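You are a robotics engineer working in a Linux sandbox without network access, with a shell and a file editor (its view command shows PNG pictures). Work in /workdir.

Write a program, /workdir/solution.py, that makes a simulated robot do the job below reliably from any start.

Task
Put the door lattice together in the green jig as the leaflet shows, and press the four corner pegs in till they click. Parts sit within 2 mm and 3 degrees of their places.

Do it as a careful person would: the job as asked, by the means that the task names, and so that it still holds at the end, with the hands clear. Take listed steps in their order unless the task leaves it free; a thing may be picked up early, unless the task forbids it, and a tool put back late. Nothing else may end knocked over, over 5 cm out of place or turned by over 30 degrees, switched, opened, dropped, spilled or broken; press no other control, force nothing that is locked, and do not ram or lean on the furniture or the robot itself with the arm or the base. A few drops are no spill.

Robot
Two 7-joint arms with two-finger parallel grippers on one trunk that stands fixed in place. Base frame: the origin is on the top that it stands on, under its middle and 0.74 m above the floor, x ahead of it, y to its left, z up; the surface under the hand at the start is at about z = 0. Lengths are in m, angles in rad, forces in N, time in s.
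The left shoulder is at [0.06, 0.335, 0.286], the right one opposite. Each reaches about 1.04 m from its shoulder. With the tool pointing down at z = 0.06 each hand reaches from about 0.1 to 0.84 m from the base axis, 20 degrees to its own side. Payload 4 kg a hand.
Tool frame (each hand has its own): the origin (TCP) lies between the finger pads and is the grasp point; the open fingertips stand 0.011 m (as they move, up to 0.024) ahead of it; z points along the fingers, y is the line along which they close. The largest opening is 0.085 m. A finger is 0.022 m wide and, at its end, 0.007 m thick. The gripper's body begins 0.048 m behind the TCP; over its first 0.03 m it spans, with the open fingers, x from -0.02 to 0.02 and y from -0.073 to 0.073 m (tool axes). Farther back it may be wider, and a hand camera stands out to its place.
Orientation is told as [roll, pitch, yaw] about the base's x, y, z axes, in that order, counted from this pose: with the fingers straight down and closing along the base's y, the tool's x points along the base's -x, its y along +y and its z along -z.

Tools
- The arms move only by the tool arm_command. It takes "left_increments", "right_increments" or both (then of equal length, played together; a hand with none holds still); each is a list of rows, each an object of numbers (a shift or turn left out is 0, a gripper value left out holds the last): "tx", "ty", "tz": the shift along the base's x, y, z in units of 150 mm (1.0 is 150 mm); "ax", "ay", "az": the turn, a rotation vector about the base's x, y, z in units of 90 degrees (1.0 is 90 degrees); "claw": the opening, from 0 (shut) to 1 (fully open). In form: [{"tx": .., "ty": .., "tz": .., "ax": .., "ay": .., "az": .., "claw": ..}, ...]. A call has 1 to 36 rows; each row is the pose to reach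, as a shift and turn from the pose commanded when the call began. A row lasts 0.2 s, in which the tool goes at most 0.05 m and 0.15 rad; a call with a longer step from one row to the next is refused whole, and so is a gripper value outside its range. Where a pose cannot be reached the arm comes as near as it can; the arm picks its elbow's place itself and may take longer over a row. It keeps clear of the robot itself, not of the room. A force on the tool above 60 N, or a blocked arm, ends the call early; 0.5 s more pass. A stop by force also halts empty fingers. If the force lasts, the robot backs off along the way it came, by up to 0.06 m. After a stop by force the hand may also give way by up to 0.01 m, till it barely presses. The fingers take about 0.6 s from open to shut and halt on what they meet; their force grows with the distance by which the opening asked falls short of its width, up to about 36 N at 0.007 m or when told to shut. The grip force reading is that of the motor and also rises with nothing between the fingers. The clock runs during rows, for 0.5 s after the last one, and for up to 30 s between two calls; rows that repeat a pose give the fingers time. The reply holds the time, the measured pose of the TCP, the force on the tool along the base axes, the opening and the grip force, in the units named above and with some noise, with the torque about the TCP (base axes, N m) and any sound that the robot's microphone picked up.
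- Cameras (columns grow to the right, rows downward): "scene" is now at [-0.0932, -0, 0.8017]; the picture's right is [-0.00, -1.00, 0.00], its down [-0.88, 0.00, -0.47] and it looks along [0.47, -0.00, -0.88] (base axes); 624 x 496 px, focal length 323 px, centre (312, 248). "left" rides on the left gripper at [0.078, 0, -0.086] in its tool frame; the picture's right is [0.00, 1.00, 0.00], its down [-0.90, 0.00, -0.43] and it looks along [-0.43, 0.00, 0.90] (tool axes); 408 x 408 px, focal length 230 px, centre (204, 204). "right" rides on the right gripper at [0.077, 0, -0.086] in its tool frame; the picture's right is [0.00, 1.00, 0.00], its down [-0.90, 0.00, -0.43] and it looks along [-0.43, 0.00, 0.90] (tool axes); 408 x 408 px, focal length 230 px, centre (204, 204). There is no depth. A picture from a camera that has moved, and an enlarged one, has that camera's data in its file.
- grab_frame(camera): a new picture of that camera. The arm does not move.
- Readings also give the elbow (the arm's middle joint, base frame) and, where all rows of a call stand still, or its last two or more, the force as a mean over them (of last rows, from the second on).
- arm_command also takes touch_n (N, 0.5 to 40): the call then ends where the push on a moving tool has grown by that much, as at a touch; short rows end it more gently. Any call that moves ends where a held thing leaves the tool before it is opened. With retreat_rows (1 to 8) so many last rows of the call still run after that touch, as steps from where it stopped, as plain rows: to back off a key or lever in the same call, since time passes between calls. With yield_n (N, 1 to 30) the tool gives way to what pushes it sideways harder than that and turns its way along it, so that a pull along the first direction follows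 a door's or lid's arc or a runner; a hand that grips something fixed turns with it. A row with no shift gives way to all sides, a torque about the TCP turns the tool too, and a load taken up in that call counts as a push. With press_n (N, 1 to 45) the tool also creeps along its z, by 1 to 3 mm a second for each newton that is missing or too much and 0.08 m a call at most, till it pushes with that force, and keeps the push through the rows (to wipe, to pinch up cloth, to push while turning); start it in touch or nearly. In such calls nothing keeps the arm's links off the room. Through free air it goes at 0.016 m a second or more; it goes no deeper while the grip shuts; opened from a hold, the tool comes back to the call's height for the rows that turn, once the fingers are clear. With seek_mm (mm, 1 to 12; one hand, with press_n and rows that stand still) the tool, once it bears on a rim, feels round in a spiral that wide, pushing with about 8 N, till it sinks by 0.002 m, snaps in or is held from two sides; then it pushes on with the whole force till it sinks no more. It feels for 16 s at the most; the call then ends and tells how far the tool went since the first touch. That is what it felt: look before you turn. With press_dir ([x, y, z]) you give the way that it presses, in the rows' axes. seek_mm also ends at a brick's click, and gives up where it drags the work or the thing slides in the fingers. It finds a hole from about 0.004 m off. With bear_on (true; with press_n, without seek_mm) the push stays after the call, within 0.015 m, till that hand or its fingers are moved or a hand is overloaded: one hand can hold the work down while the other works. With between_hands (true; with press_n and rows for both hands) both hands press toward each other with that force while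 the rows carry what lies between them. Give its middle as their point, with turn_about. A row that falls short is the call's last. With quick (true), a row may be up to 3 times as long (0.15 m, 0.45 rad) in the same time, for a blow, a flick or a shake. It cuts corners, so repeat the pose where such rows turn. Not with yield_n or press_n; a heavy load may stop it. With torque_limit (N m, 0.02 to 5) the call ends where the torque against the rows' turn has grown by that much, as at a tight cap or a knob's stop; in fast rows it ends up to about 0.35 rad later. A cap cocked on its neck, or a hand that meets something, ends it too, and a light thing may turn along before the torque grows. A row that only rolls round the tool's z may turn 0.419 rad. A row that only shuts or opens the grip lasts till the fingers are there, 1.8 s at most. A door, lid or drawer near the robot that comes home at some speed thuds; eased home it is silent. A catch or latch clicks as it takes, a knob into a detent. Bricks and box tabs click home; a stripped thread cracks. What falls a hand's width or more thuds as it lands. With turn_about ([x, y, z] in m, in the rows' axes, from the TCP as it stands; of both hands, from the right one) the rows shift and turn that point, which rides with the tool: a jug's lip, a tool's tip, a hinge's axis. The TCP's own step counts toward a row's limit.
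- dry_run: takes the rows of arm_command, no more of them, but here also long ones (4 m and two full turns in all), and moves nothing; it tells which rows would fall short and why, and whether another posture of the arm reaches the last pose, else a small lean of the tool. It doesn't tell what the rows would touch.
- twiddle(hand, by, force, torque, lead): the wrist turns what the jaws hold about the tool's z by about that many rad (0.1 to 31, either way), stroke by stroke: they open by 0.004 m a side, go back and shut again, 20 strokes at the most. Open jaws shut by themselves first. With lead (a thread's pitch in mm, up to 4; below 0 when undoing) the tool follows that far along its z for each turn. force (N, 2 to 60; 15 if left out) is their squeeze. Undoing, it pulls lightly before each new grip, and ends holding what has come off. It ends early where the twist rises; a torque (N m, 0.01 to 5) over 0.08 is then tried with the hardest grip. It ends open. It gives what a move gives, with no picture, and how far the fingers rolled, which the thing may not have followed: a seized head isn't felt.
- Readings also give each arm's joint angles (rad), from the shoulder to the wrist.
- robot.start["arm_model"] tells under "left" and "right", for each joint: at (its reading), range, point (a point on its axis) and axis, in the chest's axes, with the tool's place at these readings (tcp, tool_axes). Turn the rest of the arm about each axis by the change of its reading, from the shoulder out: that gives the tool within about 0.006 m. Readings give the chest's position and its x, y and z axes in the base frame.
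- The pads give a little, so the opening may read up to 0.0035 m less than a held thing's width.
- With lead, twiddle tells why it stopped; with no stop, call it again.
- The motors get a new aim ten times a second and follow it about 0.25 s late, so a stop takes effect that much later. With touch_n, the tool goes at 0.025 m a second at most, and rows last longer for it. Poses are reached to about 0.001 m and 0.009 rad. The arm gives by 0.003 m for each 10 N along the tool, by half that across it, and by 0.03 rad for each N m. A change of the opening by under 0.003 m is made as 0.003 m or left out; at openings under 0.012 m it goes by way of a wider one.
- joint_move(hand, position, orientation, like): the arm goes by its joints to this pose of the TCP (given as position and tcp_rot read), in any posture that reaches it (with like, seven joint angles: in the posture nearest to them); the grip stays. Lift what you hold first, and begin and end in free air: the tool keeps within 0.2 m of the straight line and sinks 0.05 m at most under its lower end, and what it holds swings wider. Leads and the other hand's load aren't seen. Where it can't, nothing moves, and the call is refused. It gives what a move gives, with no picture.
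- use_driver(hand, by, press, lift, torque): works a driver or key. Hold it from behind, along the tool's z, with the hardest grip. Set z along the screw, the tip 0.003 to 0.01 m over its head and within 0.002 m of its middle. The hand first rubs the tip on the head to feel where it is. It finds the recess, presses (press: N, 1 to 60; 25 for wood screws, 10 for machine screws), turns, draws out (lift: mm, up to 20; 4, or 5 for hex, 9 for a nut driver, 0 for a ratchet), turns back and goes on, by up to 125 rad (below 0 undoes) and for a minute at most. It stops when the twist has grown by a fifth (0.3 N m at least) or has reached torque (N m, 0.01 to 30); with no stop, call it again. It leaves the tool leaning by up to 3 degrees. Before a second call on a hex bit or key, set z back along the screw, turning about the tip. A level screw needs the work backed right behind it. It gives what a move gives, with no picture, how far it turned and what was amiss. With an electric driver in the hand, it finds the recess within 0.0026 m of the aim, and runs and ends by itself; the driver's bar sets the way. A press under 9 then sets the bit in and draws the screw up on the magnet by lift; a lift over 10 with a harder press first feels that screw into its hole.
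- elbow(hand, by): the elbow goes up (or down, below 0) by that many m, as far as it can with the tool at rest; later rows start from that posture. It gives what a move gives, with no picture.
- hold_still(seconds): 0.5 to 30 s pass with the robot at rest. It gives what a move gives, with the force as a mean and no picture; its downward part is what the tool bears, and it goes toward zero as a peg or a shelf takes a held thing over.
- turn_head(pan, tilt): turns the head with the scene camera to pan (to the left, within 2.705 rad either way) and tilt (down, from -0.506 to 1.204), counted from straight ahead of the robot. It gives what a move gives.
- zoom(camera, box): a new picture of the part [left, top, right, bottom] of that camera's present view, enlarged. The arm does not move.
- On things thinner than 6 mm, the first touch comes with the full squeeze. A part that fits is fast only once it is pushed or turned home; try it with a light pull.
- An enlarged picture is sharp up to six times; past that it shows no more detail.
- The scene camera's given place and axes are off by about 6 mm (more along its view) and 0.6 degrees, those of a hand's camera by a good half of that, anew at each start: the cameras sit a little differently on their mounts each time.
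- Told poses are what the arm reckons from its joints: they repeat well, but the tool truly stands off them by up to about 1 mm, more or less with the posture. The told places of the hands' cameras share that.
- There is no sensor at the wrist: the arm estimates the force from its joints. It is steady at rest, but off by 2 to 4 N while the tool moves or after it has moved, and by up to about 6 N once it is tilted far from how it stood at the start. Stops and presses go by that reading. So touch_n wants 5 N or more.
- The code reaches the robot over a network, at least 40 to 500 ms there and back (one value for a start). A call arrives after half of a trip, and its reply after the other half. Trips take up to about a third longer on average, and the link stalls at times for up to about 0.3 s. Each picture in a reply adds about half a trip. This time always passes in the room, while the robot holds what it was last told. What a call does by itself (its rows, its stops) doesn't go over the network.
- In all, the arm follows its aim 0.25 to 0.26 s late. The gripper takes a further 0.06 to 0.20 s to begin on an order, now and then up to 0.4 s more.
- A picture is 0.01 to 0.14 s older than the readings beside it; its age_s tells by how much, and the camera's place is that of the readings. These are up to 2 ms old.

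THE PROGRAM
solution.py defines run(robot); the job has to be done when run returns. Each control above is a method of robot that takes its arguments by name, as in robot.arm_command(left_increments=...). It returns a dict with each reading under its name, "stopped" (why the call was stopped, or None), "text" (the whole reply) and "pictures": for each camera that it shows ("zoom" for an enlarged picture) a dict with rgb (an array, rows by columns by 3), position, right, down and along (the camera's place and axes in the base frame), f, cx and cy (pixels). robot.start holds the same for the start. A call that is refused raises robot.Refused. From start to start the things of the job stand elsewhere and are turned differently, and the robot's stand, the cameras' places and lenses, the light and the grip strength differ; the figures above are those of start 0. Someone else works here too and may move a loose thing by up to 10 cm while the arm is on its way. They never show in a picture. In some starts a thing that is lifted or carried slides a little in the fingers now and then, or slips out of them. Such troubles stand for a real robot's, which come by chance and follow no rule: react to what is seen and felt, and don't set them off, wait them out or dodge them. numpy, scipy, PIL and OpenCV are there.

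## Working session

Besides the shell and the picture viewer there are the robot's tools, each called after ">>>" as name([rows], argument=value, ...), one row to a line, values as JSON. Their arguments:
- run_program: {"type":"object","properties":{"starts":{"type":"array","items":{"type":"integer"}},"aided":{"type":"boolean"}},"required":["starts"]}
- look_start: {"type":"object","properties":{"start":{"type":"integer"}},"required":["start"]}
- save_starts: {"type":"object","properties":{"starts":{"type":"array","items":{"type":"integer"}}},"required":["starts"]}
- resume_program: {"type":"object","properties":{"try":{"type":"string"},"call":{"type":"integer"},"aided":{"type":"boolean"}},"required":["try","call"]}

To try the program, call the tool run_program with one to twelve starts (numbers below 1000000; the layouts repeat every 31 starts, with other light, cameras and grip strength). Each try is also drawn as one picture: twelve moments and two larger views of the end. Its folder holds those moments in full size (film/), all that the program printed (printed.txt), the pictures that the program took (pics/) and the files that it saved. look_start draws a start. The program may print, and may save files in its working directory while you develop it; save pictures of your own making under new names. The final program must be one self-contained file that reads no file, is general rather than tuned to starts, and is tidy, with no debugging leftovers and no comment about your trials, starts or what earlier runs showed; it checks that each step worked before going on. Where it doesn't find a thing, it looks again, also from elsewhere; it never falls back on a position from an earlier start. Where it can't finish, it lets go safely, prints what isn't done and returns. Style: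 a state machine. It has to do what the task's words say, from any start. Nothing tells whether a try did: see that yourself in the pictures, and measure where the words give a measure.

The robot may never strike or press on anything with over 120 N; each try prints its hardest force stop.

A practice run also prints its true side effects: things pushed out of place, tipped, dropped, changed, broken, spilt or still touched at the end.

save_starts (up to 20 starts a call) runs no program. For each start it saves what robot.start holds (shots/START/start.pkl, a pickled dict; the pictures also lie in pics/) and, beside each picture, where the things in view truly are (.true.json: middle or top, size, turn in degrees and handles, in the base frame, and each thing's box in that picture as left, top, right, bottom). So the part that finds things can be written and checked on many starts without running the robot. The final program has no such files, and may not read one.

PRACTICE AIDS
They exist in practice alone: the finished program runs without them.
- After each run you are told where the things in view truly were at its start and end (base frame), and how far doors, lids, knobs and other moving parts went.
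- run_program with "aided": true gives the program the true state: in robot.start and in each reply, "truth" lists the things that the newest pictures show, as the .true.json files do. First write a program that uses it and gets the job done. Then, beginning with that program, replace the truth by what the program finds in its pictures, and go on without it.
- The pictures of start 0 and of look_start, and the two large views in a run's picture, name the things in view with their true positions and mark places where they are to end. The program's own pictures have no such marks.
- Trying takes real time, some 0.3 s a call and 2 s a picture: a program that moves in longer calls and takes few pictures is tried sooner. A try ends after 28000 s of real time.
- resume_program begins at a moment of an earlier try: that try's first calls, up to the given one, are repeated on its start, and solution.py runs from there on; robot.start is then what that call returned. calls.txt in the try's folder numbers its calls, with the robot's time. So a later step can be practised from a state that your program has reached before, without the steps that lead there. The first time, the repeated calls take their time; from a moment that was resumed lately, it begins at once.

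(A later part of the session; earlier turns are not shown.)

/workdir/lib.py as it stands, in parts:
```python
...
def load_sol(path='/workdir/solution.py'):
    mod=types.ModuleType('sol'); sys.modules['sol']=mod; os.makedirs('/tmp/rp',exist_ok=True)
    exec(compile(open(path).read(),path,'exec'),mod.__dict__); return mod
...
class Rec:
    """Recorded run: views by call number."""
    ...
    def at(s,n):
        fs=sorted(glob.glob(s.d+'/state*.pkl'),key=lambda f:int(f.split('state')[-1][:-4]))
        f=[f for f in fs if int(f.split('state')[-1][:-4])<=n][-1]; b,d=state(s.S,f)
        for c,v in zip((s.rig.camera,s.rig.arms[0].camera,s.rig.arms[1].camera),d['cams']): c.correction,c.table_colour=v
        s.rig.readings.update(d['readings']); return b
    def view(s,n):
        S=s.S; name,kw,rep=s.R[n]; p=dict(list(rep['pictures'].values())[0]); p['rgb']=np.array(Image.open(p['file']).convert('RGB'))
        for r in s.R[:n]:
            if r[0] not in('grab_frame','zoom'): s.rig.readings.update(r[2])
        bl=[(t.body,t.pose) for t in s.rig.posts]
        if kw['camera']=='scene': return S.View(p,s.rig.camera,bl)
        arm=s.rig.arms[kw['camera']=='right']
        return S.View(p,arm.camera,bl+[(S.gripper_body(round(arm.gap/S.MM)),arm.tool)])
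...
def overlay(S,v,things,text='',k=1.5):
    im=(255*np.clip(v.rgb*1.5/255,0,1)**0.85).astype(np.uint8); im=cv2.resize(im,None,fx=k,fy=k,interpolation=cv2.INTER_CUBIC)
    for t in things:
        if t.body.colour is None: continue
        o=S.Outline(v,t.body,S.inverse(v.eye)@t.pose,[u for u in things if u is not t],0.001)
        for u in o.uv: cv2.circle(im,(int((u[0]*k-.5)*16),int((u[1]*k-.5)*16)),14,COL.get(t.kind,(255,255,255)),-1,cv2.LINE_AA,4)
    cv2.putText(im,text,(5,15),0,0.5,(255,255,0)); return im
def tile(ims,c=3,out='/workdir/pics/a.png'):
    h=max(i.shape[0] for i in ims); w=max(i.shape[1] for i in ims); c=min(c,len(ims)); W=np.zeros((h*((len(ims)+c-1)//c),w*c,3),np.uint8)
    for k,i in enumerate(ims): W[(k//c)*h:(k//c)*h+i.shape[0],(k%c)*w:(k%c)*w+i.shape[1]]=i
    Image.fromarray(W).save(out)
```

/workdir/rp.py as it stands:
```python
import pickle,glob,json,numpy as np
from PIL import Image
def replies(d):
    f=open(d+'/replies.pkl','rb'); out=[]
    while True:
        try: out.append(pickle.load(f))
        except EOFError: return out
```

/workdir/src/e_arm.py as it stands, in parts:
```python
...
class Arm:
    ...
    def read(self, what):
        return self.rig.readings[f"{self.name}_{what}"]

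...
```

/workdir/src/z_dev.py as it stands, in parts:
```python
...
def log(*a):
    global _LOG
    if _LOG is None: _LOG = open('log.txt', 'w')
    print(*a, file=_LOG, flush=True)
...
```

View /workdir/runs/012_start12/film.png

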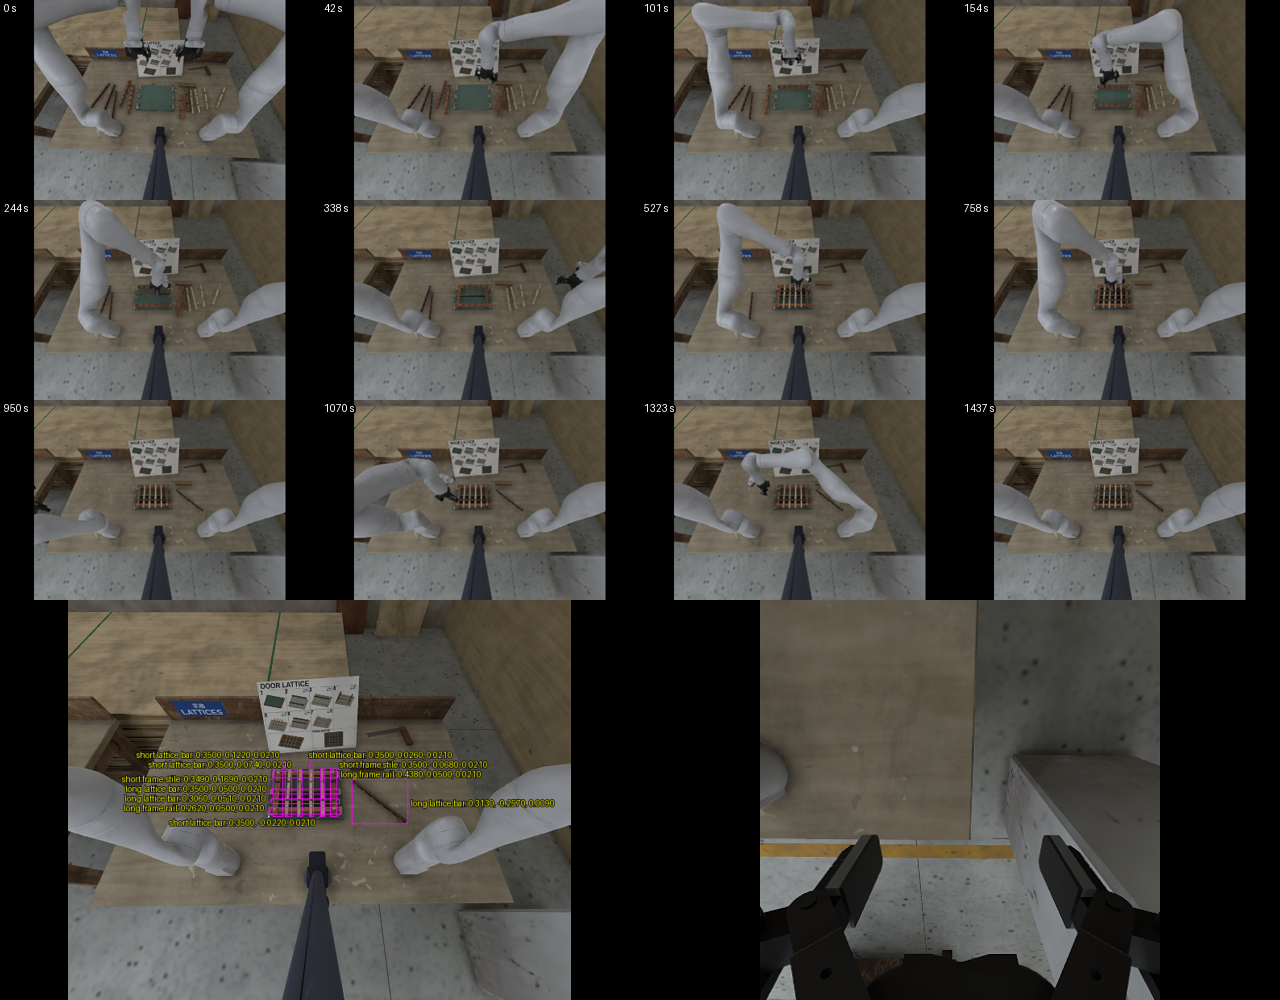

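```bash
cd /workdir && n=$(grep -n "TROUBLE" runs/012_start12/log.txt | sed -n 2p | cut -d: -f1); sed -n "$((n-30)),$((n+95))p" runs/012_start12/log.txt | grep -v "saved" | cut -c1-200
```

```text
   travel right [ 414.73 -108.1   179.14] [87.2 10.   0. ] 43 miss 0.6 None
   pic 364 grab_frame
   seen pegS(500,-97,7 q0.65) pegS(422,-120,7 q0.96) pegS(477,-10,7 q0.90)
STATE choose t 650 tries 1
   errand right pegS(422,-120,7 q0.96) carry [118. -88.  30.] cost 0.58 open 26 [ 93.95 -20.     0.  ] [-5.17  0.   23.8 ]
STATE take t 650 tries 1
   travel right [ 422.62 -132.48   57.69] [ 93.95 -20.     0.  ] 8 miss 0.4 None
   pic 366 zoom
   pre [ 1.68  1.6  -0.   -0.    0.   15.07] [0.11 0.05 0.   0.   0.   8.9 ] 0.89 91
   down 0.3072508586631183 0.7049636072346768 [-0.1, -2.2, 0.2]
   grip 13.6 26.5 [-0.1, -2.2, 0.2]
STATE carry t 659 tries 1
   travel right [445.78 151.28  96.1 ] [-60.4   70.12  -0.25] 56 miss 0.8 None
   pic 372 zoom
   free [   0.43    0.25   -1.35   -0.2  -136.58   -2.78] [ 0.39  0.07  0.57  9.78 34.    7.15] 0.98 52
   held [  0.17   0.27  -0.44  -0.13 -29.13  -0.97] [ 0.37  0.07  0.52  9.72 35.07  6.99] 0.90 50
   jig [-0.    0.14  0.01  0.   -0.01  0.3 ] [2.   0.38 0.69 2.   2.   8.57] 1.00 15
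STATE insert t 672 tries 1
   pic 374 zoom
   jig [-0.    0.51  0.03  0.02  0.04 -1.75] [1.   0.23 0.34 1.   1.   3.76] 1.00 20
   call 378 arm_command | stopped in row 4 (right hand): the force on the tool changed by as much as was asked; the commanded pose now lies on the row's line, as far along as the tool got | ["right jo
   insert 0.3294415435029091 [-0.2  -0.36  7.67] [-1.6, -1.0, 0.9]
   call 379 arm_command | stopped in row 3 (right hand): it sank and bears again, or is held from two sides; the commanded pose is now the measured one | ["right joints allow a turn about the tool's z
   seek 9.729441543502908 stopped in row 3 (right hand): it sank and bears again, or is held from two sides; the commanded pose is now the measured one
STATE press_peg t 689 tries 1
   travel right [435.08 169.66 110.75] [-59.42   0.     0.  ] 13 miss 0.5 None
   pic 383 zoom
   jig [ 0.82 -0.68  0.03 -0.02  0.18 -1.45] [0.2  0.15 0.41 1.84 1.94 1.44] 0.99 139
   measure peg [118. -88.  30.] [0. 0. 6. 0. 0. 6.] [ 0.4  0.4  6.  30.  30.   0. ] 0.00 58
TROUBLE a peg is not home in its hole
STATE recover t 692 tries 2
STATE comb t 692 tries 2
   travel right [ 100.  -655.   260.9] [180.   0.   0.] 45 miss 0.6 None
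   travel left [576.81 145.36 197.62] [150. -10.   0.] 30 miss 0.6 None
   pic 388 grab_frame
   travel left [365.08 352.87 239.78] [150.  25.   0.] 11 miss 0.5 None
   pic 390 grab_frame
   travel left [336.09 239.46 158.78] [90. 25. -0.] 11 miss 0.9 None
   pic 392 grab_frame
   travel left [365.47  58.88 158.78] [180.  25.   0.] 30 miss 0.8 None
   pic 394 grab_frame
   rod red 360 176
   likeliest darkU(443,50,21 q0.81) 0.22 darkD(443,50,22 q0.69) 0.27 darkU(443,50,23 q0.61) 0.29
   rod red 154 103
   likeliest darkU(395,44,21 q0.86) 0.32 darkD(395,40,22 q0.89) 0.33 darkD(396,49,23 q0.60) 0.41
   rod red 42 42
   rod pale 31 30
   lump 25 [393.79 224.62  11.04]
   likeliest pegS(389,224,8 q0.87) 0.35 pegS(392,218,6 q0.67) 0.53 pegS(395,218,6 q0.69) 0.54 pegS(400,222,8 q0.67) 0.54
   astray [436.07 168.86  41.35] 4 darkU(443,50,21 q0.81) darkU(395,44,21 q0.86) pegS(389,224,7 q0.87)
STATE choose t 725 tries 2
STATE open_up t 725 tries 2
STATE choose t 725 tries 2
   errand left darkU(395,44,21 q0.86) lay_down None cost 0.45 open 24 [90.3  -0.29 -2.84] [ 6.    0.   20.64]
STATE take t 725 tries 2
   travel left [392.29  49.71  72.02] [90.3  -0.29 -2.84] 21 miss 1.2 None
   pic 396 zoom
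   pre [-1.22 -0.23  0.    0.   -0.    4.49] [0.4  0.14 0.   0.   0.   2.39] 0.93 71
   down 0.4412523454078235 0.8445593950428557 [0.2, -1.8, -0.3]
   grip 12.0 26.6 [0.9, -0.7, -0.2]
STATE lay_down t 763 tries 2
   travel left [ 313.99 -255.47   60.2 ] [45.03  0.01  0.03] 16 miss 0.8 None
   call 402 arm_command | stopped in row 8 (left hand): the force on the tool changed by as much as was asked; the commanded pose now lies on the row's line, as far along as the tool got | ["left join
   laid 3.996358227368699 [0.1, -0.5, 0.3]
STATE choose t 773 tries 2
   errand left pegS(503,-98,7 q1.00) carry [-118.  -88.   30.] cost 0.79 open 26 [ 44.27 -20.     0.  ] [-5.17  0.   23.8 ]
STATE approach t 773 tries 2
   travel left [507.47 -71.55 148.12] [44.27 10.   -0.  ] 11 miss 0.8 None
   pic 406 grab_frame
   seen pegS(503,-98,7 q0.82) pegS(482,-4,7 q0.88)
STATE choose t 778 tries 3
   errand left pegS(503,-98,7 q0.82) carry [-118.  -88.   30.] cost 0.79 open 26 [ 45.29 -20.     0.  ] [-5.17  0.   23.8 ]
STATE take t 778 tries 3
   travel left [ 493.42 -107.34   57.69] [ 45.29 -20.     0.  ] 7 miss 0.7 None
   pic 408 zoom
   pre [-0.99  0.4   0.   -0.    0.    4.1 ] [0.08 0.04 0.   0.   0.   4.53] 0.99 95
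   down 0.40724834836996376 0.8533791070407207 [0.0, -1.4, -0.3]
   grip 14.0 26.6 [0.3, -1.6, 0.0]
STATE carry t 787 tries 3
   travel left [446.58 -48.74  96.99] [60.28 70.    0.25] 21 miss 0.8 None
   pic 413 zoom
   free [  1.99  -0.11  -0.64  -2.14  -8.62 -13.08] [0.4  0.06 0.57 9.62 9.33 6.72] 1.00 56
   held [  1.58  -0.09  -0.06  -3.27 -14.11  -9.03] [0.36 0.06 0.52 9.51 9.09 6.31] 0.98 56
   jig [-0.   -1.25  0.07 -0.04 -0.02 -0.83] [2.   0.4  0.69 2.   2.   8.19] 1.00 16
STATE insert t 792 tries 3
   pic 416 zoom
   jig [ 0.   -0.12  0.01 -0.01  0.08  3.45] [1.   0.23 0.34 1.   1.   2.63] 1.00 23
   call 421 arm_command | stopped in row 4 (left hand): the force on the tool changed by as much as was asked; the commanded pose now lies on the row's line, as far along as the tool got | ["left join
   insert 0.2556542998466971 [ 0.02 -0.22  7.74] [2.5, -0.6, 1.1]
   call 422 arm_command | stopped in row 3 (left hand): it sank and bears again, or is held from two sides; the commanded pose is now the measured one | ["left joints allow a turn about the tool's z o
   seek 10.655654299846697 stopped in row 3 (left hand): it sank and bears again, or is held from two sides; the commanded pose is now the measured one
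STATE press_peg t 813 tries 3
   travel left [436.56 -68.28 110.86] [63.03  0.    0.  ] 13 miss 0.7 None
   pic 426 zoom
   jig [ 2.31 -0.28 -0.01  0.36  0.14  3.7 ] [0.21 0.16 0.39 1.85 1.93 1.54] 0.94 139
   measure peg [-118.  -88.   30.] [-0.13  0.24  5.86 -0.32 -0.52  5.84] [ 0.26  0.17  0.65 18.28 23.14  0.  ] 0.98 60
   travel left [439.31 -68.23  85.85] [62.8  0.   0. ] 2 miss 0.5 None
   call 428 arm_command | stopped in row 9 (left hand): the force on the tool changed by as much as was asked; the commanded pose now lies on the row's line, as far along as the tool got | ["left join
   press 14 5.054546929561019 [ 0.19 -0.17  5.05] [-1.9, -0.1, 1.3] 1
   call 429 arm_command | stopped in row 8 (left hand): the force on the tool changed by as much as was asked; the commanded pose now lies on the row's line, as far along as the tool got | ["left join
   press 28 3.2545469295610086 [ 0.69 -0.77  3.25] [1.6, -2.0, 0.5] 1
   call 430 arm_command | stopped in row 11 (left hand): the force on the tool changed by as much as was asked; the commanded pose now lies on the row's line, as far along as the tool got | ["left joi
   press 40 -1.1454530704389927 [ 0.59  0.43 -1.15] [-1.1, 0.6, 2.0] 2
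   pic 432 zoom
   jig [ 0.15  0.02 -0.14  0.57  0.12 -0.94] [0.2  0.14 0.35 1.85 1.92 1.54] 0.99 143
   measure peg [-118.  -88.   30.] [-0.2   0.08 -0.03  0.01 -0.07 -0.03] [ 0.27  0.16  0.71 17.46 24.11  0.  ] 1.00 60
STATE choose t 826 tries 0
   errand right pegS(389,224,7 q0.87) lay_down None cost 4.65 open 35 [-97.89   0.     0.  ] [-0.    2.5  17.71]
STATE approach t 826 tries 0
   travel left [100.  655.  260.9] [180.   0.   0.] 38 miss 1.2 None
   travel right [371.57 179.72 179.14] [-97.89  10.     0.  ] 44 miss 0.5 None
   pic 438 grab_frame
   seen pegS(388,225,7 q1.00)
STATE choose t 856 tries 1
   errand right pegS(388,225,7 q1.00) lay_down None cost 4.35 open 39 [-99.23   0.     0.  ] [ 0.    2.5  17.71]
STATE take t 856 tries 1
   travel right [385.96 225.58  54.81] [-99.23   0.     0.  ] 6 miss 0.3 None
   pic 440 zoom
   pre [ 0.52  0.26  0.    0.    0.   11.02] [0.05 0.05 0.   0.   0.   4.82] 1.00 114
```

```bash
cd /workdir && cat > t9.py <<'E'
import sys,glob,re,numpy as np
from rp import replies
np.set_printoptions(precision=1,suppress=True,linewidth=200)
def nums(s): return np.array(re.findall(r'-?\d+\.?\d*(?:e-?\d+)?',s),float)
for d in sorted(sum([glob.glob(a) for a in sys.argv[1:]],[])):
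    R=replies(d); L=open(d+'/log.txt').read().split('\n')
    for i,l in enumerate(L):
        if l.startswith('   errand'): er=l
        if l.startswith('   free'): fr=nums(l)
        if l.startswith('   held'): he=nums(l)
        if l.startswith('   insert'):
            h=er.split()[1]; pl=nums(er[er.index('carry'):])[:2]; s='%s %s %s free %s held %s d0 %.1f'%(d[5:],h[0],pl,fr[[0,1,2,4]],he[[0,1,2,4]],nums(l)[0])
            for j in range(i+1,i+30):
                m=L[j]
                if m.startswith('   call') and L[j+1].startswith('   seek'):
                    n=int(m.split()[1]); dp=(np.array(R[n][2][h+'_position'])-R[n-1][2][h+'_position'])*1000
                    yaw=R[n][2][h+'_tcp_rot'][2]; c,sn=np.cos(yaw),np.sin(yaw)
                    s+=' seek %.1f fw/side %s dt %.0f'%(nums(L[j+1])[0],np.array([c*dp[0]+sn*dp[1],-sn*dp[0]+c*dp[1]]),R[n][2]['t']-R[n-1][2]['t'])
                if m.startswith('   deeper'): s+=' deeper %.1f'%nums(m)[0]
                if m.startswith('   measure'): s+=' proud %.1f q%.2f'%(nums(m)[5],nums(m)[-2]); break
                if m.startswith('TROUBLE'): s+=' '+m; break
            print(s)
E
python3 t9.py 'runs/012*'; grep -h "^   seat" runs/012*/log.txt | awk '{printf "%.1f ", $2}'
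```

```text
012_start0 r [118.  88.] free [-0.9 -0.2 -1.6  6.7] held [-1.  -0.2 -1.4  7.8] d0 6.8 proud 9.0 q1.00
012_start0 r [118. -88.] free [-0.2  0.4 -1.2  0.5] held [-0.4  0.4 -0.9 -3. ] d0 5.3 deeper 10.5 proud 6.0 q1.00
012_start0 l [-118.   88.] free [ 2.1 -0.1 -0.2 -4.2] held [ 1.9 -0.1  0.1 -7.9] d0 4.6 deeper 7.3 proud 6.0 q1.00
012_start0 r [-118.  -88.] free [ 1.7 -0.3 -2.9 -4.4] held [  1.   -0.3  -1.8 -15.8] d0 5.9 deeper 9.3 proud 8.0 q1.00
012_start1 r [118.  88.] free [ 0.9 -0.3 -1.5 -5.1] held [  0.5  -0.4  -0.9 -10.2] d0 5.2 deeper 6.2 proud 9.6 q1.00
012_start1 r [118. -88.] free [ -0.3   0.2  -1.8 -10. ] held [ -0.8   0.2  -1.  -13. ] d0 6.0 deeper 10.4 proud 6.9 q1.00
012_start1 r [-118.  -88.] free [ 0.2 -0.7 -0.  -4.2] held [ 0.2 -0.7  0.  -4.8] d0 5.1 deeper 10.0 proud 6.5 q1.00
012_start1 l [-118.   88.] free [ 2.  -0.5 -0.7 -9.2] held [  1.5  -0.5  -0.1 -15.3] d0 4.9 deeper 7.5 proud 6.9 q0.98
012_start10 r [118.  88.] free [-0.   0.2 -0.2 17.4] held [-0.1  0.2 -0.2  3.6] d0 5.3 deeper 9.6 proud 6.1 q1.00
012_start10 r [118. -88.] free [ 1.9  0.3  1.2 -6.7] held [ 2.   0.2  1.  -5.1] d0 5.6 deeper 8.8 proud 6.9 q1.00
012_start10 r [-118.  -88.] free [ 0.5 -0.  -1.2 -6. ] held [ 0.2 -0.  -0.7 -3.3] d0 6.2 proud 11.5 q1.00
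012_start10 l [-118.   88.] free [ 3.2 -0.5  1.3 -9.3] held [  3.   -0.5   1.5 -11.1] d0 5.7 deeper 7.6 proud 5.3 q1.00
012_start11 r [118.  88.] free [ 0.4  0.3 -0.5 -2.6] held [ 0.3  0.3 -0.3 -3.8] d0 7.1 proud 7.9 q1.00
012_start11 r [118. -88.] free [-0.1  0.2  0.5 -2.6] held [ 0.1  0.1  0.2 -3.5] d0 6.2 proud 9.0 q1.00
012_start11 r [-118.  -88.] free [ 0.7  0.7 -1.4 -2.2] held [  0.1   0.8  -0.5 -12.5] d0 5.7 deeper 8.7 proud 7.1 q1.00
012_start11 l [-118.   88.] free [ 1.9 -0.2  0.2 -7.2] held [  1.7  -0.2   0.5 -10.1] d0 6.4 proud 8.7 q1.00
012_start12 r [118.  88.] free [  1.9   0.   -0.5 -13.4] held [  1.4   0.1   0.3 -20.7] d0 3.3 deeper 3.6 deeper 5.1 proud 7.1 q1.00
012_start12 r [118. -88.] free [   0.4    0.2   -1.4 -136.6] held [  0.2   0.3  -0.4 -29.1] d0 0.3 seek 9.7 fw/side [-4.3 -4. ] dt 8 proud 6.0 q0.00
012_start12 l [-118.  -88.] free [ 2.  -0.1 -0.6 -8.6] held [  1.6  -0.1  -0.1 -14.1] d0 0.3 seek 10.7 fw/side [ 1.4 -1.6] dt 10 proud 5.9 q0.98
012_start12 l [-118.   88.] free [ 1.7 -0.1 -0.   0.3] held [ 1.5 -0.2  0.3 -3. ] d0 6.2 proud 8.8 q1.00
012_start12 l [118. -88.] free [ 2.  -1.3 -0.7 -0.4] held [ 1.5 -1.3 -0.1 -6.7] d0 7.2 proud 8.9 q1.00
012_start13 r [118.  88.] free [ 1.9 -0.6  0.5 -4. ] held [ 1.7 -0.6  0.7 -6. ] d0 4.7 deeper 6.3 proud 7.9 q1.00
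012_start13 r [-118.  -88.] free [ -1.1   1.4   1.6 -20.1] held [  0.1   1.1  -0.1 -13.3] d0 3.3 deeper 7.4 proud 9.1 q1.00
012_start13 l [-118.   88.] free [ 1.8 -0.3  0.5  4.9] held [ 1.6 -0.3  0.7  3. ] d0 6.7 proud 7.6 q1.00
012_start13 r [118. -88.] free [  0.9  -0.9   0.  -26.4] held [  0.9  -0.9   0.1 -18.8] d0 6.1 proud 8.6 q1.00
012_start14 r [118.  88.] free [ -0.1   0.9   0.7 -20.4] held [  0.    0.9   0.5 -18.6] d0 5.6 deeper 7.1 proud 6.1 q1.00
012_start14 r [118. -88.] free [  0.3   0.5   0.1 -12.1] held [  0.3   0.5   0.1 -12.3] d0 6.2 proud 8.2 q1.00
012_start14 l [-118.  -88.] free [ 1.4 -0.3  0.1 -5.4] held [ 1.2 -0.3  0.3 -7.6] d0 6.7 proud 9.1 q1.00
012_start14 l [-118.   88.] free [ 2.3 -0.  -0.5  0.3] held [ 1.8 -0.1  0.2 -6.6] d0 5.5 deeper 8.3 proud 6.4 q1.00
012_start2 r [118.  88.] free [  0.    1.9   1.2 -22.5] held [ 0.5  1.8  0.4 -9.7] d0 -0.9 seek 8.8 fw/side [-1.1  2.1] dt 9 proud 6.1 q0.98
012_start2 r [118. -88.] free [ -1.2   1.8   3.  -42.7] held [ 0.6  1.4  0.1 -7.7] d0 -1.5 seek 6.2 fw/side [3.  0.9] dt 5 proud 9.8 q1.00
012_start2 r [-118.  -88.] free [-0.   0.3 -1.  -4.6] held [-0.2  0.3 -0.7 -9.8] d0 6.8 proud 11.1 q1.00
012_start2 l [-118.   88.] free [ 2.4  0.1 -0.5 -7. ] held [  1.9   0.1   0.2 -14.2] d0 4.5 deeper 5.8 deeper 7.5 proud 6.2 q1.00
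012_start4 r [118.  88.] free [ 1.   0.6 -0.9 -4.3] held [ 0.8  0.6 -0.5 -7.7] d0 6.0 proud 10.7 q1.00
012_start4 r [118. -88.] free [ -0.1   0.1   1.  -19.2] held [  0.4   0.1   0.2 -11.7] d0 5.6 deeper 10.7 proud 7.2 q1.00
012_start4 l [-118.  -88.] free [ 2.  -0.8 -1.1 -9.7] held [  1.4  -0.8  -0.4 -16.5] d0 5.3 deeper 8.6 proud 7.4 q1.00
012_start4 l [-118.   88.] free [ 2.5 -0.4 -1.2 -1.9] held [ 1.9 -0.4 -0.5 -8.8] d0 4.7 deeper 6.0 deeper 7.2 proud 6.5 q1.00
012_start6 r [118.  88.] free [ 1.4 -0.5 -2.  -4.2] held [  0.7  -0.5  -1.1 -13.5] d0 5.7 deeper 7.8 proud 6.4 q1.00
012_start6 r [-118.  -88.] free [-0.2  0.2  0.3 -8.8] held [-0.1  0.2  0.1 -7.3] d0 7.2 proud 9.3 q1.00
012_start6 r [118. -88.] free [-0.4  0.4 -1.4  9.7] held [-0.6  0.4 -1.1  7.3] d0 4.6 deeper 9.7 proud 5.0 q1.00
012_start6 l [-118.   88.] free [ 2.3 -0.5 -0.3 -2.4] held [ 1.8 -0.5  0.3 -9.2] d0 5.0 deeper 5.4 deeper 6.9 proud 8.1 q1.00
012_start8 r [118.  88.] free [ 0.7 -0.7 -0.7 -7.9] held [  0.4  -0.6  -0.4 -10.3] d0 -0.4 TROUBLE a corner peg slipped out of the fingers
012_start8 r [118.  88.] free [ 0.7  0.  -0.7 -5.2] held [ 0.5  0.  -0.4 -8. ] d0 6.2 proud 8.2 q1.00
012_start8 r [118. -88.] free [ 0.3 -0.8 -0.9  3.7] held [ 0.1 -0.7 -0.6  1.1] d0 6.1 proud 9.0 q1.00
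012_start8 r [-118.  -88.] free [  0.6   0.4  -0.3 -11. ] held [  0.4   0.4  -0.1 -12.6] d0 5.3 deeper 5.4 deeper 6.9 proud 8.1 q1.00
012_start8 l [-118.   88.] free [ 2.1  0.3 -1.3  4. ] held [ 1.5  0.3 -0.4 -6.3] d0 5.3 deeper 8.2 proud 6.9 q1.00
012_start9 r [118.  88.] free [ 1.6  0.5 -1.2 -3.3] held [ 1.1  0.5 -0.6 -8.7] d0 5.6 deeper 8.5 TROUBLE the right hand did not get to its pose (no way leads there)
012_start9 r [118. -88.] free [ 1.4  0.7 -0.2  0.9] held [ 1.2  0.6  0.1 -1.4] d0 5.1 deeper 10.1 proud 5.0 q1.00
012_start9 r [-118.  -88.] free [ 2.7  0.7 -1.6 -1.9] held [ 1.8  0.7 -0.2 -7.7] d0 7.5 proud 6.5 q0.98
0.1 -0.2 -0.0 0.1 0.1 -0.4 0.1 -0.2 -0.4 0.4 -0.7 0.1 -0.4 -0.4 0.1 -0.2 0.3 -0.4 0.1 0.0 -0.3 -0.2 0.2 0.1 0.1 0.5 -0.5 -0.2 -0.4 -0.0 -0.2 -0.2 -0.3 -0.2 -0.2 -0.1 0.2 -0.0 0.0 0.2 0.0 0.3 -0.1 -0.3 0.2 -0.0 4.4 4.4 4.3 4.3 0.1 -0.0 -0.4 -0.2 -0.1 -0.5 -0.3 -0.4 -0.4 -0.0 0.3 -0.1 0.3 -0.2 -0.1 0.5 0.4 0.3 -0.6 -0.4 0.5 0.9 0.1 0.1 -0.2 0.0 0.2 8.0 -0.1 0.3 0.2 0.5 0.4 0.0 0.9 -0.1 -0.4 -0.4 -0.1 0.5 0.1 -0.2 0.0 1.5 0.4 -0.1 -0.3 0.1 -0.7 0.3 -0.6 -0.2 7.7 -0.7 -0.3 -0.1 -0.1 -0.2 -0.5 0.2 -0.3 0.1 -0.2 -0.6 -0.8 -0.3 -0.2 0.1 -0.2 0.5 8.0 -0.1 -0.4 -0.2 -0.1 -0.1 -0.7 -0.6 -0.4 -0.2 1.1 -0.3 -0.3 -0.8 -0.2 -0.3 -0.4 -0.3 -0.3 
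```

```bash
cd /workdir && grep -n -A9 "STATE carry" runs/012_start2/log.txt | tail -42 | cut -c1-150 | grep -v "call\|STATE"; grep -n "grip" runs/012_start2/log.txt | tail -4; grep -n -B8 -A3 "TROUBLE a corner" runs/012_start8/log.txt | cut -c1-200
```

```text
463-   travel right [280.7  161.08  96.42] [-19.74  69.89  -0.  ] 44 miss 0.8 None
464-   pic 291 zoom
465-   free [  0.02   1.86   1.19   2.81 -22.54  16.73] [ 0.73  0.05  1.07  9.68 16.3   6.21] 0.90 67
466-   held [ 0.5   1.79  0.43  3.47 -9.69 10.55] [ 0.41  0.05  0.59  9.5  10.82  5.61] 0.91 66
467-   jig [0. 0. 0. 0. 0. 0.] [ 2.   2.   0.7  2.   2.  10. ] 0.00 0
469-   pic 295 zoom
470-   jig [0. 0. 0. 0. 0. 0.] [1.   1.   0.35 1.   1.   5.  ] 0.00 0
--
503-   travel right [447.54 151.75  96.12] [-59.8   69.77   0.45] 44 miss 0.9 None
504-   pic 320 zoom
505-   free [ -1.19   1.78   2.99   3.9  -42.7   25.48] [ 0.9   0.06  1.37  9.73 18.07  7.51] 0.87 75
506-   held [ 0.64  1.43  0.1   3.1  -7.67  8.94] [0.39 0.06 0.57 9.53 8.75 6.29] 0.90 61
507-   jig [ 0.    0.99  0.06  0.03 -0.01  0.31] [2.   0.38 0.69 2.   2.   8.27] 1.00 15
509-   pic 325 zoom
510-   jig [-0.13 -0.05  0.01  0.01 -0.    0.18] [0.52 0.22 0.34 1.   1.   3.22] 1.00 18
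--
543-   travel right [429.97 -46.64  96.31] [109.63  70.12  -0.44] 22 miss 0.9 None
544-   pic 350 zoom
545-   free [-0.01  0.35 -0.96 -0.39 -4.63 -2.31] [ 0.9   0.1   1.35  9.79 28.36 10.31] 0.65 46
546-   held [-0.2   0.33 -0.71  0.39 -9.83  0.69] [ 0.42  0.08  0.62  9.64 22.11  7.34] 0.95 42
547-   jig [0. 0. 0. 0. 0. 0.] [ 2.   2.   0.7  2.   2.  10. ] 0.00 0
549-   pic 354 zoom
550-   jig [0. 0. 0. 0. 0. 0.] [1.   1.   0.35 1.   1.   5.  ] 0.00 0
551-   insert 6.75421396296174 [ 0.3  -0.31  1.25] [-1.7, -3.0, 5.7]
--
601-   travel left [281.51 -63.48  96.36] [10.18 70.    0.03] 20 miss 0.9 None
602-   pic 390 zoom
603-   free [ 2.37  0.09 -0.49 -1.24 -6.96 -7.95] [0.43 0.07 0.63 9.62 8.54 7.24] 0.96 56
604-   held [  1.9    0.08   0.21  -2.45 -14.22  -6.95] [0.39 0.07 0.58 9.52 8.57 6.52] 0.93 56
605-   jig [-0.17 -0.61  0.02  0.02  0.01  1.86] [0.97 0.82 0.69 2.   2.   7.44] 1.00 12
607-   pic 393 zoom
608-   jig [0. 0. 0. 0. 0. 0.] [1.   1.   0.35 1.   1.   5.  ] 0.00 0
501:   grip 14.1 37.0 [0.8, 0.7, 0.4]
541:   grip 14.1 37.1 [0.6, 2.2, 1.6]
578:   grip 14.1 36.3 [0.5, 1.9, -0.3]
599:   grip 14.1 36.9 [-2.5, 1.0, -0.2]
520-   held [  0.43  -0.64  -0.36  -0.95 -10.27  -2.44] [0.37 0.06 0.49 9.48 6.94 6.13] 0.98 54
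521-   jig [0. 0. 0. 0. 0. 0.] [ 2.   2.   0.7  2.   2.  10. ] 0.00 0
522-STATE insert t 595 tries 1
523-   pic 320 zoom
524-   jig [-0.    1.05  0.03  0.    0.03 -2.59] [1.   1.   0.35 1.   1.   5.  ] 0.00 0
525-   call 325 arm_command | stopped in row 4 (right hand): the force on the tool changed by as much as was asked; the commanded pose now lies on the row's line, as far along as the tool got | ["righ
526-   insert -0.3654086930034717 [-0.45  0.32  8.37] [-3.9, 5.5, 0.0]
527-   call 326 arm_command | stopped in row 3 (right hand): the held thing left the tool; the commanded pose is now the measured one | ["right joints allow a turn about the tool's z of: [5.585, -1.39
528:TROUBLE a corner peg slipped out of the fingers
529-STATE recover t 614 tries 2
530-STATE comb t 616 tries 2
531-   travel right [  99.9 -655.1  260.8] [180.   0.   0.] 42 miss 0.9 None
```

```bash
cd /workdir && cat > t10.py <<'E'
from lib import *
S=load_sol(); S.log=lambda *a:None
ims=[]
for d,ns in (('runs/012_start2',(291,295,320)),('runs/012_start12',(372,374,416)),('runs/012_start8',(318,320))):
    r=Rec(S,d)
    for n in ns:
        while r.R[n][0]!='zoom': n-=1
        b=r.at(n); v=r.view(n); ims.append(overlay(S,v,[p for p in b.built if p.kind=='stile'],f'{d[5:]} {n}',600/v.size[0]))
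tile(ims)
E
python3 t10.py
```

```text
(no output)
```

View /workdir/pics/a.png

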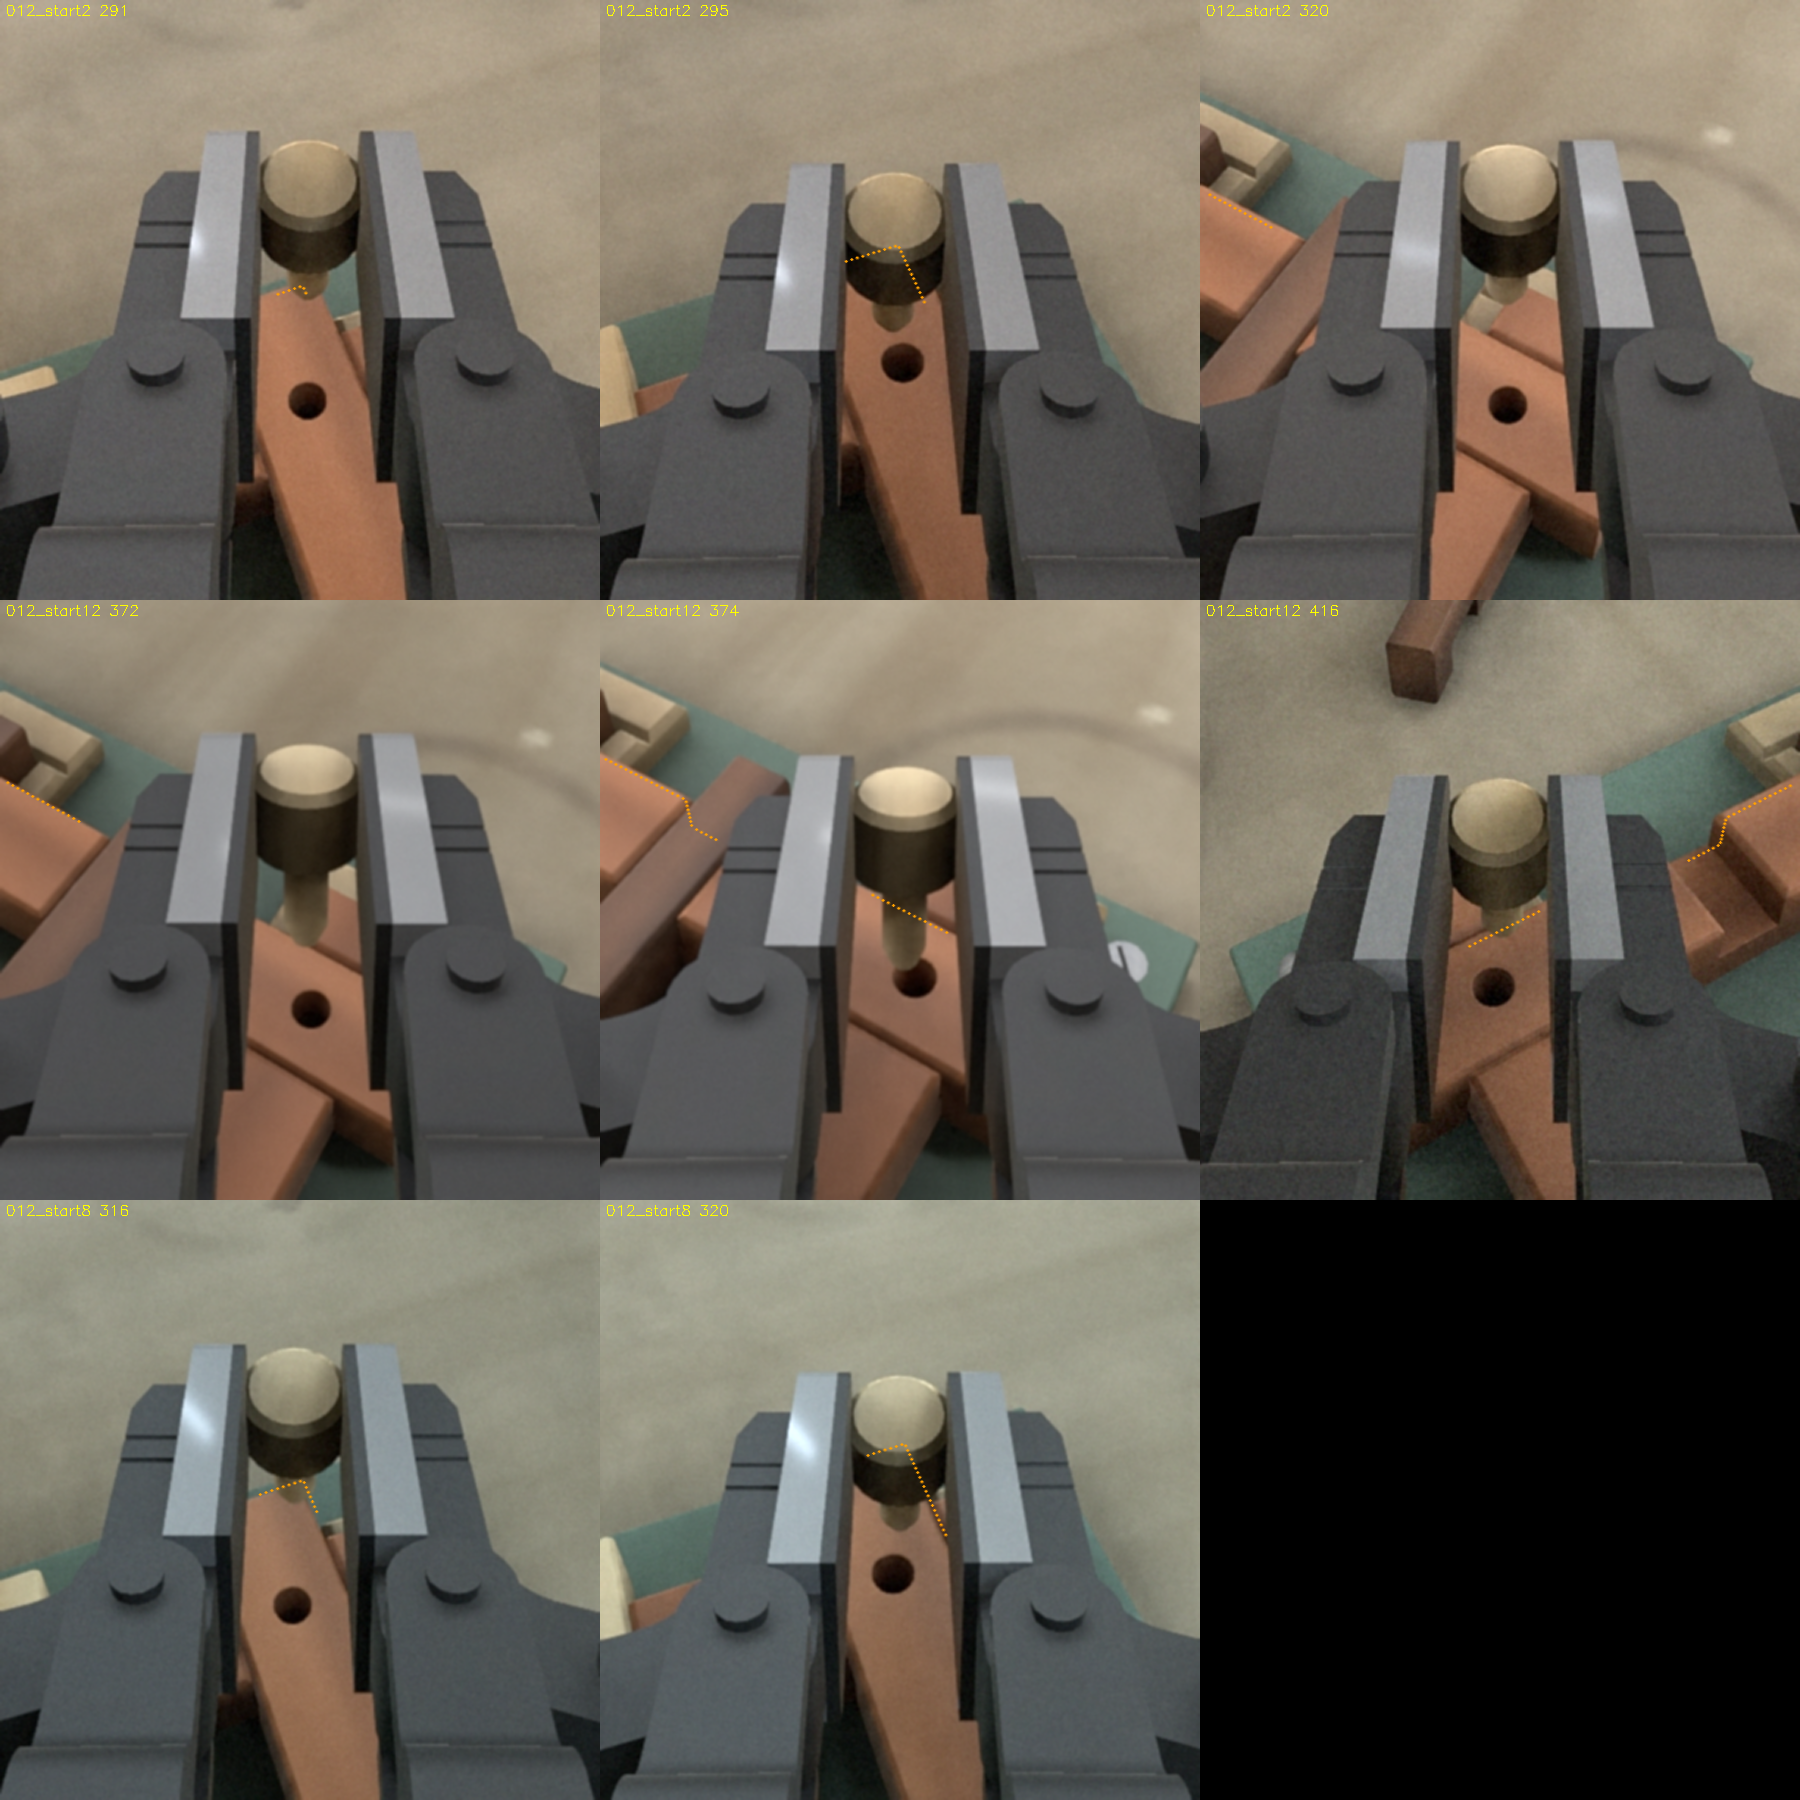

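```bash
cd /workdir && for s in 0 9 13; do echo == $s; grep -B9 -A14 "TROUBLE the" runs/012_start$s/log.txt | grep -v "call\|saved\|pic\|jig\|free\|held" | cut -c1-190; done
```

```text
== 0
   errand right pegS(524,-340,7 q0.69) carry [118. -88.  30.] cost 1.10 open 26 [ 34.11 -25.     0.  ] [-4.98  0.   25.12]
STATE take t 523 tries 3
   travel right [ 511.72 -348.75   57.76] [ 34.11 -25.     0.  ] 6 miss 0.7 None
   pre [ -0.35  -0.32   0.    -0.     0.   -13.26] [0.09 0.03 0.   0.   0.   4.25] 1.00 89
   down -0.25756398609802844 0.5434742944755897 [1.9, 0.0, 2.2]
   grip 14.0 36.0 [2.4, -0.4, 2.8]
STATE carry t 536 tries 3
   travel right [448.21 149.72  97.91] [-60.19  65.31  -0.14] 0 miss 506.7 no way leads there
TROUBLE the right hand did not get to its pose (no way leads there)
STATE recover t 536 tries 4
STATE lay_down t 538 tries 4
   travel right [380.51 269.48  57.5 ] [134.94 -24.69   0.  ] 26 miss 0.7 None
   laid 4.200002681296937 [0.6, -1.1, 2.3]
STATE choose t 556 tries 4
   errand right pegS(370,280,7 q1.00) carry [118.  88.  30.] cost 0.56 open 26 [135. -20.   0.] [-5.17 -0.   23.8 ]
STATE approach t 556 tries 4
   travel right [417.7  217.81 235.53] [135. -10.   0.] 7 miss 0.3 None
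   seen pegS(370,279,7 q0.96) pegS(485,150,7 q1.00)
STATE choose t 562 tries 5
== 9
STATE insert t 818 tries 1
   insert 5.578924398390334 [0.24 0.51 2.42] [1.1, -2.4, 3.7]
   deeper 8.478924398390333 [ 0.14  0.81 -0.48] [-0.1, -3.2, 9.7]
STATE press_peg t 832 tries 1
   travel right [211.23 217.82 111.02] [-20.91   0.     0.  ] 0 miss 115.0 no way leads there
TROUBLE the right hand did not get to its pose (no way leads there)
STATE recover t 832 tries 2
STATE survey t 833 tries 2
   travel right [ 100.  -655.   260.7] [180.   0.   0.] 46 miss 0.7 None
   loose stileD(683,-393,9 q0.65) blockU(440,-179,11 q0.96) pegS(475,150,7 q0.93) pegS(449,-355,7 q0.64) pegS(451,-90,7 q0.97)
STATE choose t 848 tries 2
   errand right pegS(449,-355,7 q0.64) carry [118. -88.  30.] cost 0.59 open 26 [151.97 -25.     0.  ] [-4.98 -0.   25.12]
== 13
   errand right pegS(538,-314,7 q1.00) carry [118. -88.  30.] cost 0.88 open 22 [ 68.48 -20.     0.  ] [-5.17  0.   23.8 ]
STATE take t 507 tries 1
   travel right [ 533.01 -326.17   57.69] [ 68.48 -20.     0.  ] 8 miss 0.8 None
   pre [ 0.16 -1.05 -0.    0.   -0.   18.58] [0.07 0.05 0.   0.   0.   4.41] 0.99 97
   down -0.7927480760372384 0.8054701160052661 [0.2, -0.5, -0.3]
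   grip 14.1 36.4 [0.1, -1.0, -0.6]
STATE carry t 516 tries 1
   travel right [445.89 150.26  96.43] [-59.95  70.     0.04] 0 miss 490.2 no way leads there
TROUBLE the right hand did not get to its pose (no way leads there)
STATE recover t 516 tries 2
STATE lay_down t 518 tries 2
   travel right [379.23 270.71  57.9 ] [135.07 -20.    -0.17] 26 miss 0.8 None
   laid 3.999998602884674 [0.9, -0.9, 1.4]
STATE choose t 535 tries 2
   errand right pegS(370,280,7 q1.00) carry [-118.  -88.   30.] cost 0.73 open 26 [135. -20.   0.] [-5.17 -0.   23.8 ]
STATE approach t 535 tries 2
   travel right [370.01 262.59 175.8 ] [135. -10.   0.] 5 miss 0.6 None
   seen pegS(367,281,7 q0.92)
STATE choose t 537 tries 3
--
   errand left pegS(274,-252,7 q0.79) carry [118. -88.  30.] cost 2.12 open 26 [ 90.26 -15.     0.  ] [-5.31 -0.   22.46]
STATE take t 631 tries 1
   travel left [ 273.99 -262.69   57.42] [ 90.26 -15.     0.  ] 9 miss 0.5 None
   pre [ -0.57   0.03   0.     0.    -0.   -42.  ] [0.08 0.04 0.   0.   0.   4.64] 1.00 89
   down -0.023268123592060097 0.5025770791956169 [-0.6, 1.0, 0.0]
   grip 14.1 36.5 [-1.2, 1.5, -0.9]
STATE carry t 639 tries 1
   travel left [425.5  187.38  95.36] [119.76  74.82  -0.38] 0 miss 480.5 no way leads there
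TROUBLE the left hand did not get to its pose (no way leads there)
STATE recover t 639 tries 2
STATE lay_down t 641 tries 2
   travel left [378.29 272.34  57.9 ] [134.87 -15.18   0.11] 25 miss 0.6 None
   laid 4.100000543909129 [-0.2, 0.7, 0.3]
STATE choose t 653 tries 2
   errand right pegS(370,280,7 q1.00) carry [118. -88.  30.] cost 0.60 open 26 [135. -20.   0.] [-5.17 -0.   23.8 ]
STATE approach t 653 tries 2
   travel left [100.  655.2 260.7] [180.   0.   0.] 19 miss 0.9 None
   travel right [370.01 262.59 175.8 ] [135. -10.   0.] 51 miss 0.6 None
   seen pegS(368,279,7 q0.92)
STATE choose t 671 tries 3
```

```bash
cd /workdir && n=$(grep -n "STATE search" runs/012_start9/log.txt | head -1 | cut -d: -f1); grep -n "loose\|seen peg\|astray\|errand.*peg" runs/012_start9/log.txt | cut -c1-250 | tail -42
```

```text
29:   loose blockU(440,-179,11 q0.91) railU(339,373,9 q0.99) railU(338,304,9 q0.97) stileU(505,-76,9 q1.00) stileU(257,-96,9 q0.82) darkD(314,432,9 q1.00) darkD(320,486,9 q0.99) darkU(277,573,9 q1.00) stileD(683,-393,9 q0.71) paleU(218,-261,9 q0.99) 
175:   astray [403.3  116.76  75.55] 4 stileS(458,85,28 q0.89)
330:   astray [ 251.08 -183.66   60.44] 4 paleU(248,-190,9 q0.94)
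438:   astray [ 342.18 -444.41   61.24] 4 paleS(333,-477,6 q0.78) pegS(250,-390,7 q0.91)
612:   errand right pegS(246,-396,7 q0.95) carry [118.  88.  30.] cost 0.39 open 26 [-171.3  -20.     0. ] [-5.17  0.   23.8 ]
617:   seen pegS(250,-389,7 q0.82)
620:   errand right pegS(250,-389,7 q0.82) carry [118.  88.  30.] cost 0.52 open 26 [109.86 -20.     0.  ] [-5.17  0.   23.8 ]
651:   loose stileD(683,-393,9 q0.65) blockU(440,-179,11 q0.96) pegS(475,150,7 q0.93) pegS(449,-355,7 q0.64) pegS(451,-90,7 q0.97)
654:   errand right pegS(449,-355,7 q0.64) carry [118. -88.  30.] cost 0.59 open 26 [151.97 -25.     0.  ] [-4.98 -0.   25.12]
661:   errand right pegS(447,-355,7 q0.96) carry [118. -88.  30.] cost 0.59 open 26 [158.31 -25.     0.  ] [-4.98 -0.   25.12]
694:   errand right pegS(475,150,7 q0.93) carry [-118.  -88.   30.] cost 1.05 open 26 [134.74 -15.     0.  ] [-5.31 -0.   22.46]
698:   seen pegS(475,150,7 q0.79)
701:   errand right pegS(475,150,7 q0.79) carry [-118.  -88.   30.] cost 1.05 open 26 [136.12 -15.     0.  ] [-5.31 -0.   22.46]
741:   loose stileD(683,-393,9 q0.63) blockU(440,-179,11 q0.96) pegS(451,-90,7 q0.90)
827:   astray [298.4  100.85   0.57] 4 pegS(450,-90,7 q0.91)
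843:   astray [ 200. -500.    0.] 4
859:   astray [200. 500.   0.] 4
878:   astray [ 420. -450.    0.] 4
894:   astray [420. 450.   0.] 4
913:   astray [ 500. -150.    0.] 4
929:   astray [500. 150.   0.] 4
943:   astray [ 200. -170.    0.] 3
957:   astray [200. 170.   0.] 3
971:   astray [  20. -550.    0.] 3
985:   astray [ 20. 550.   0.] 3
```

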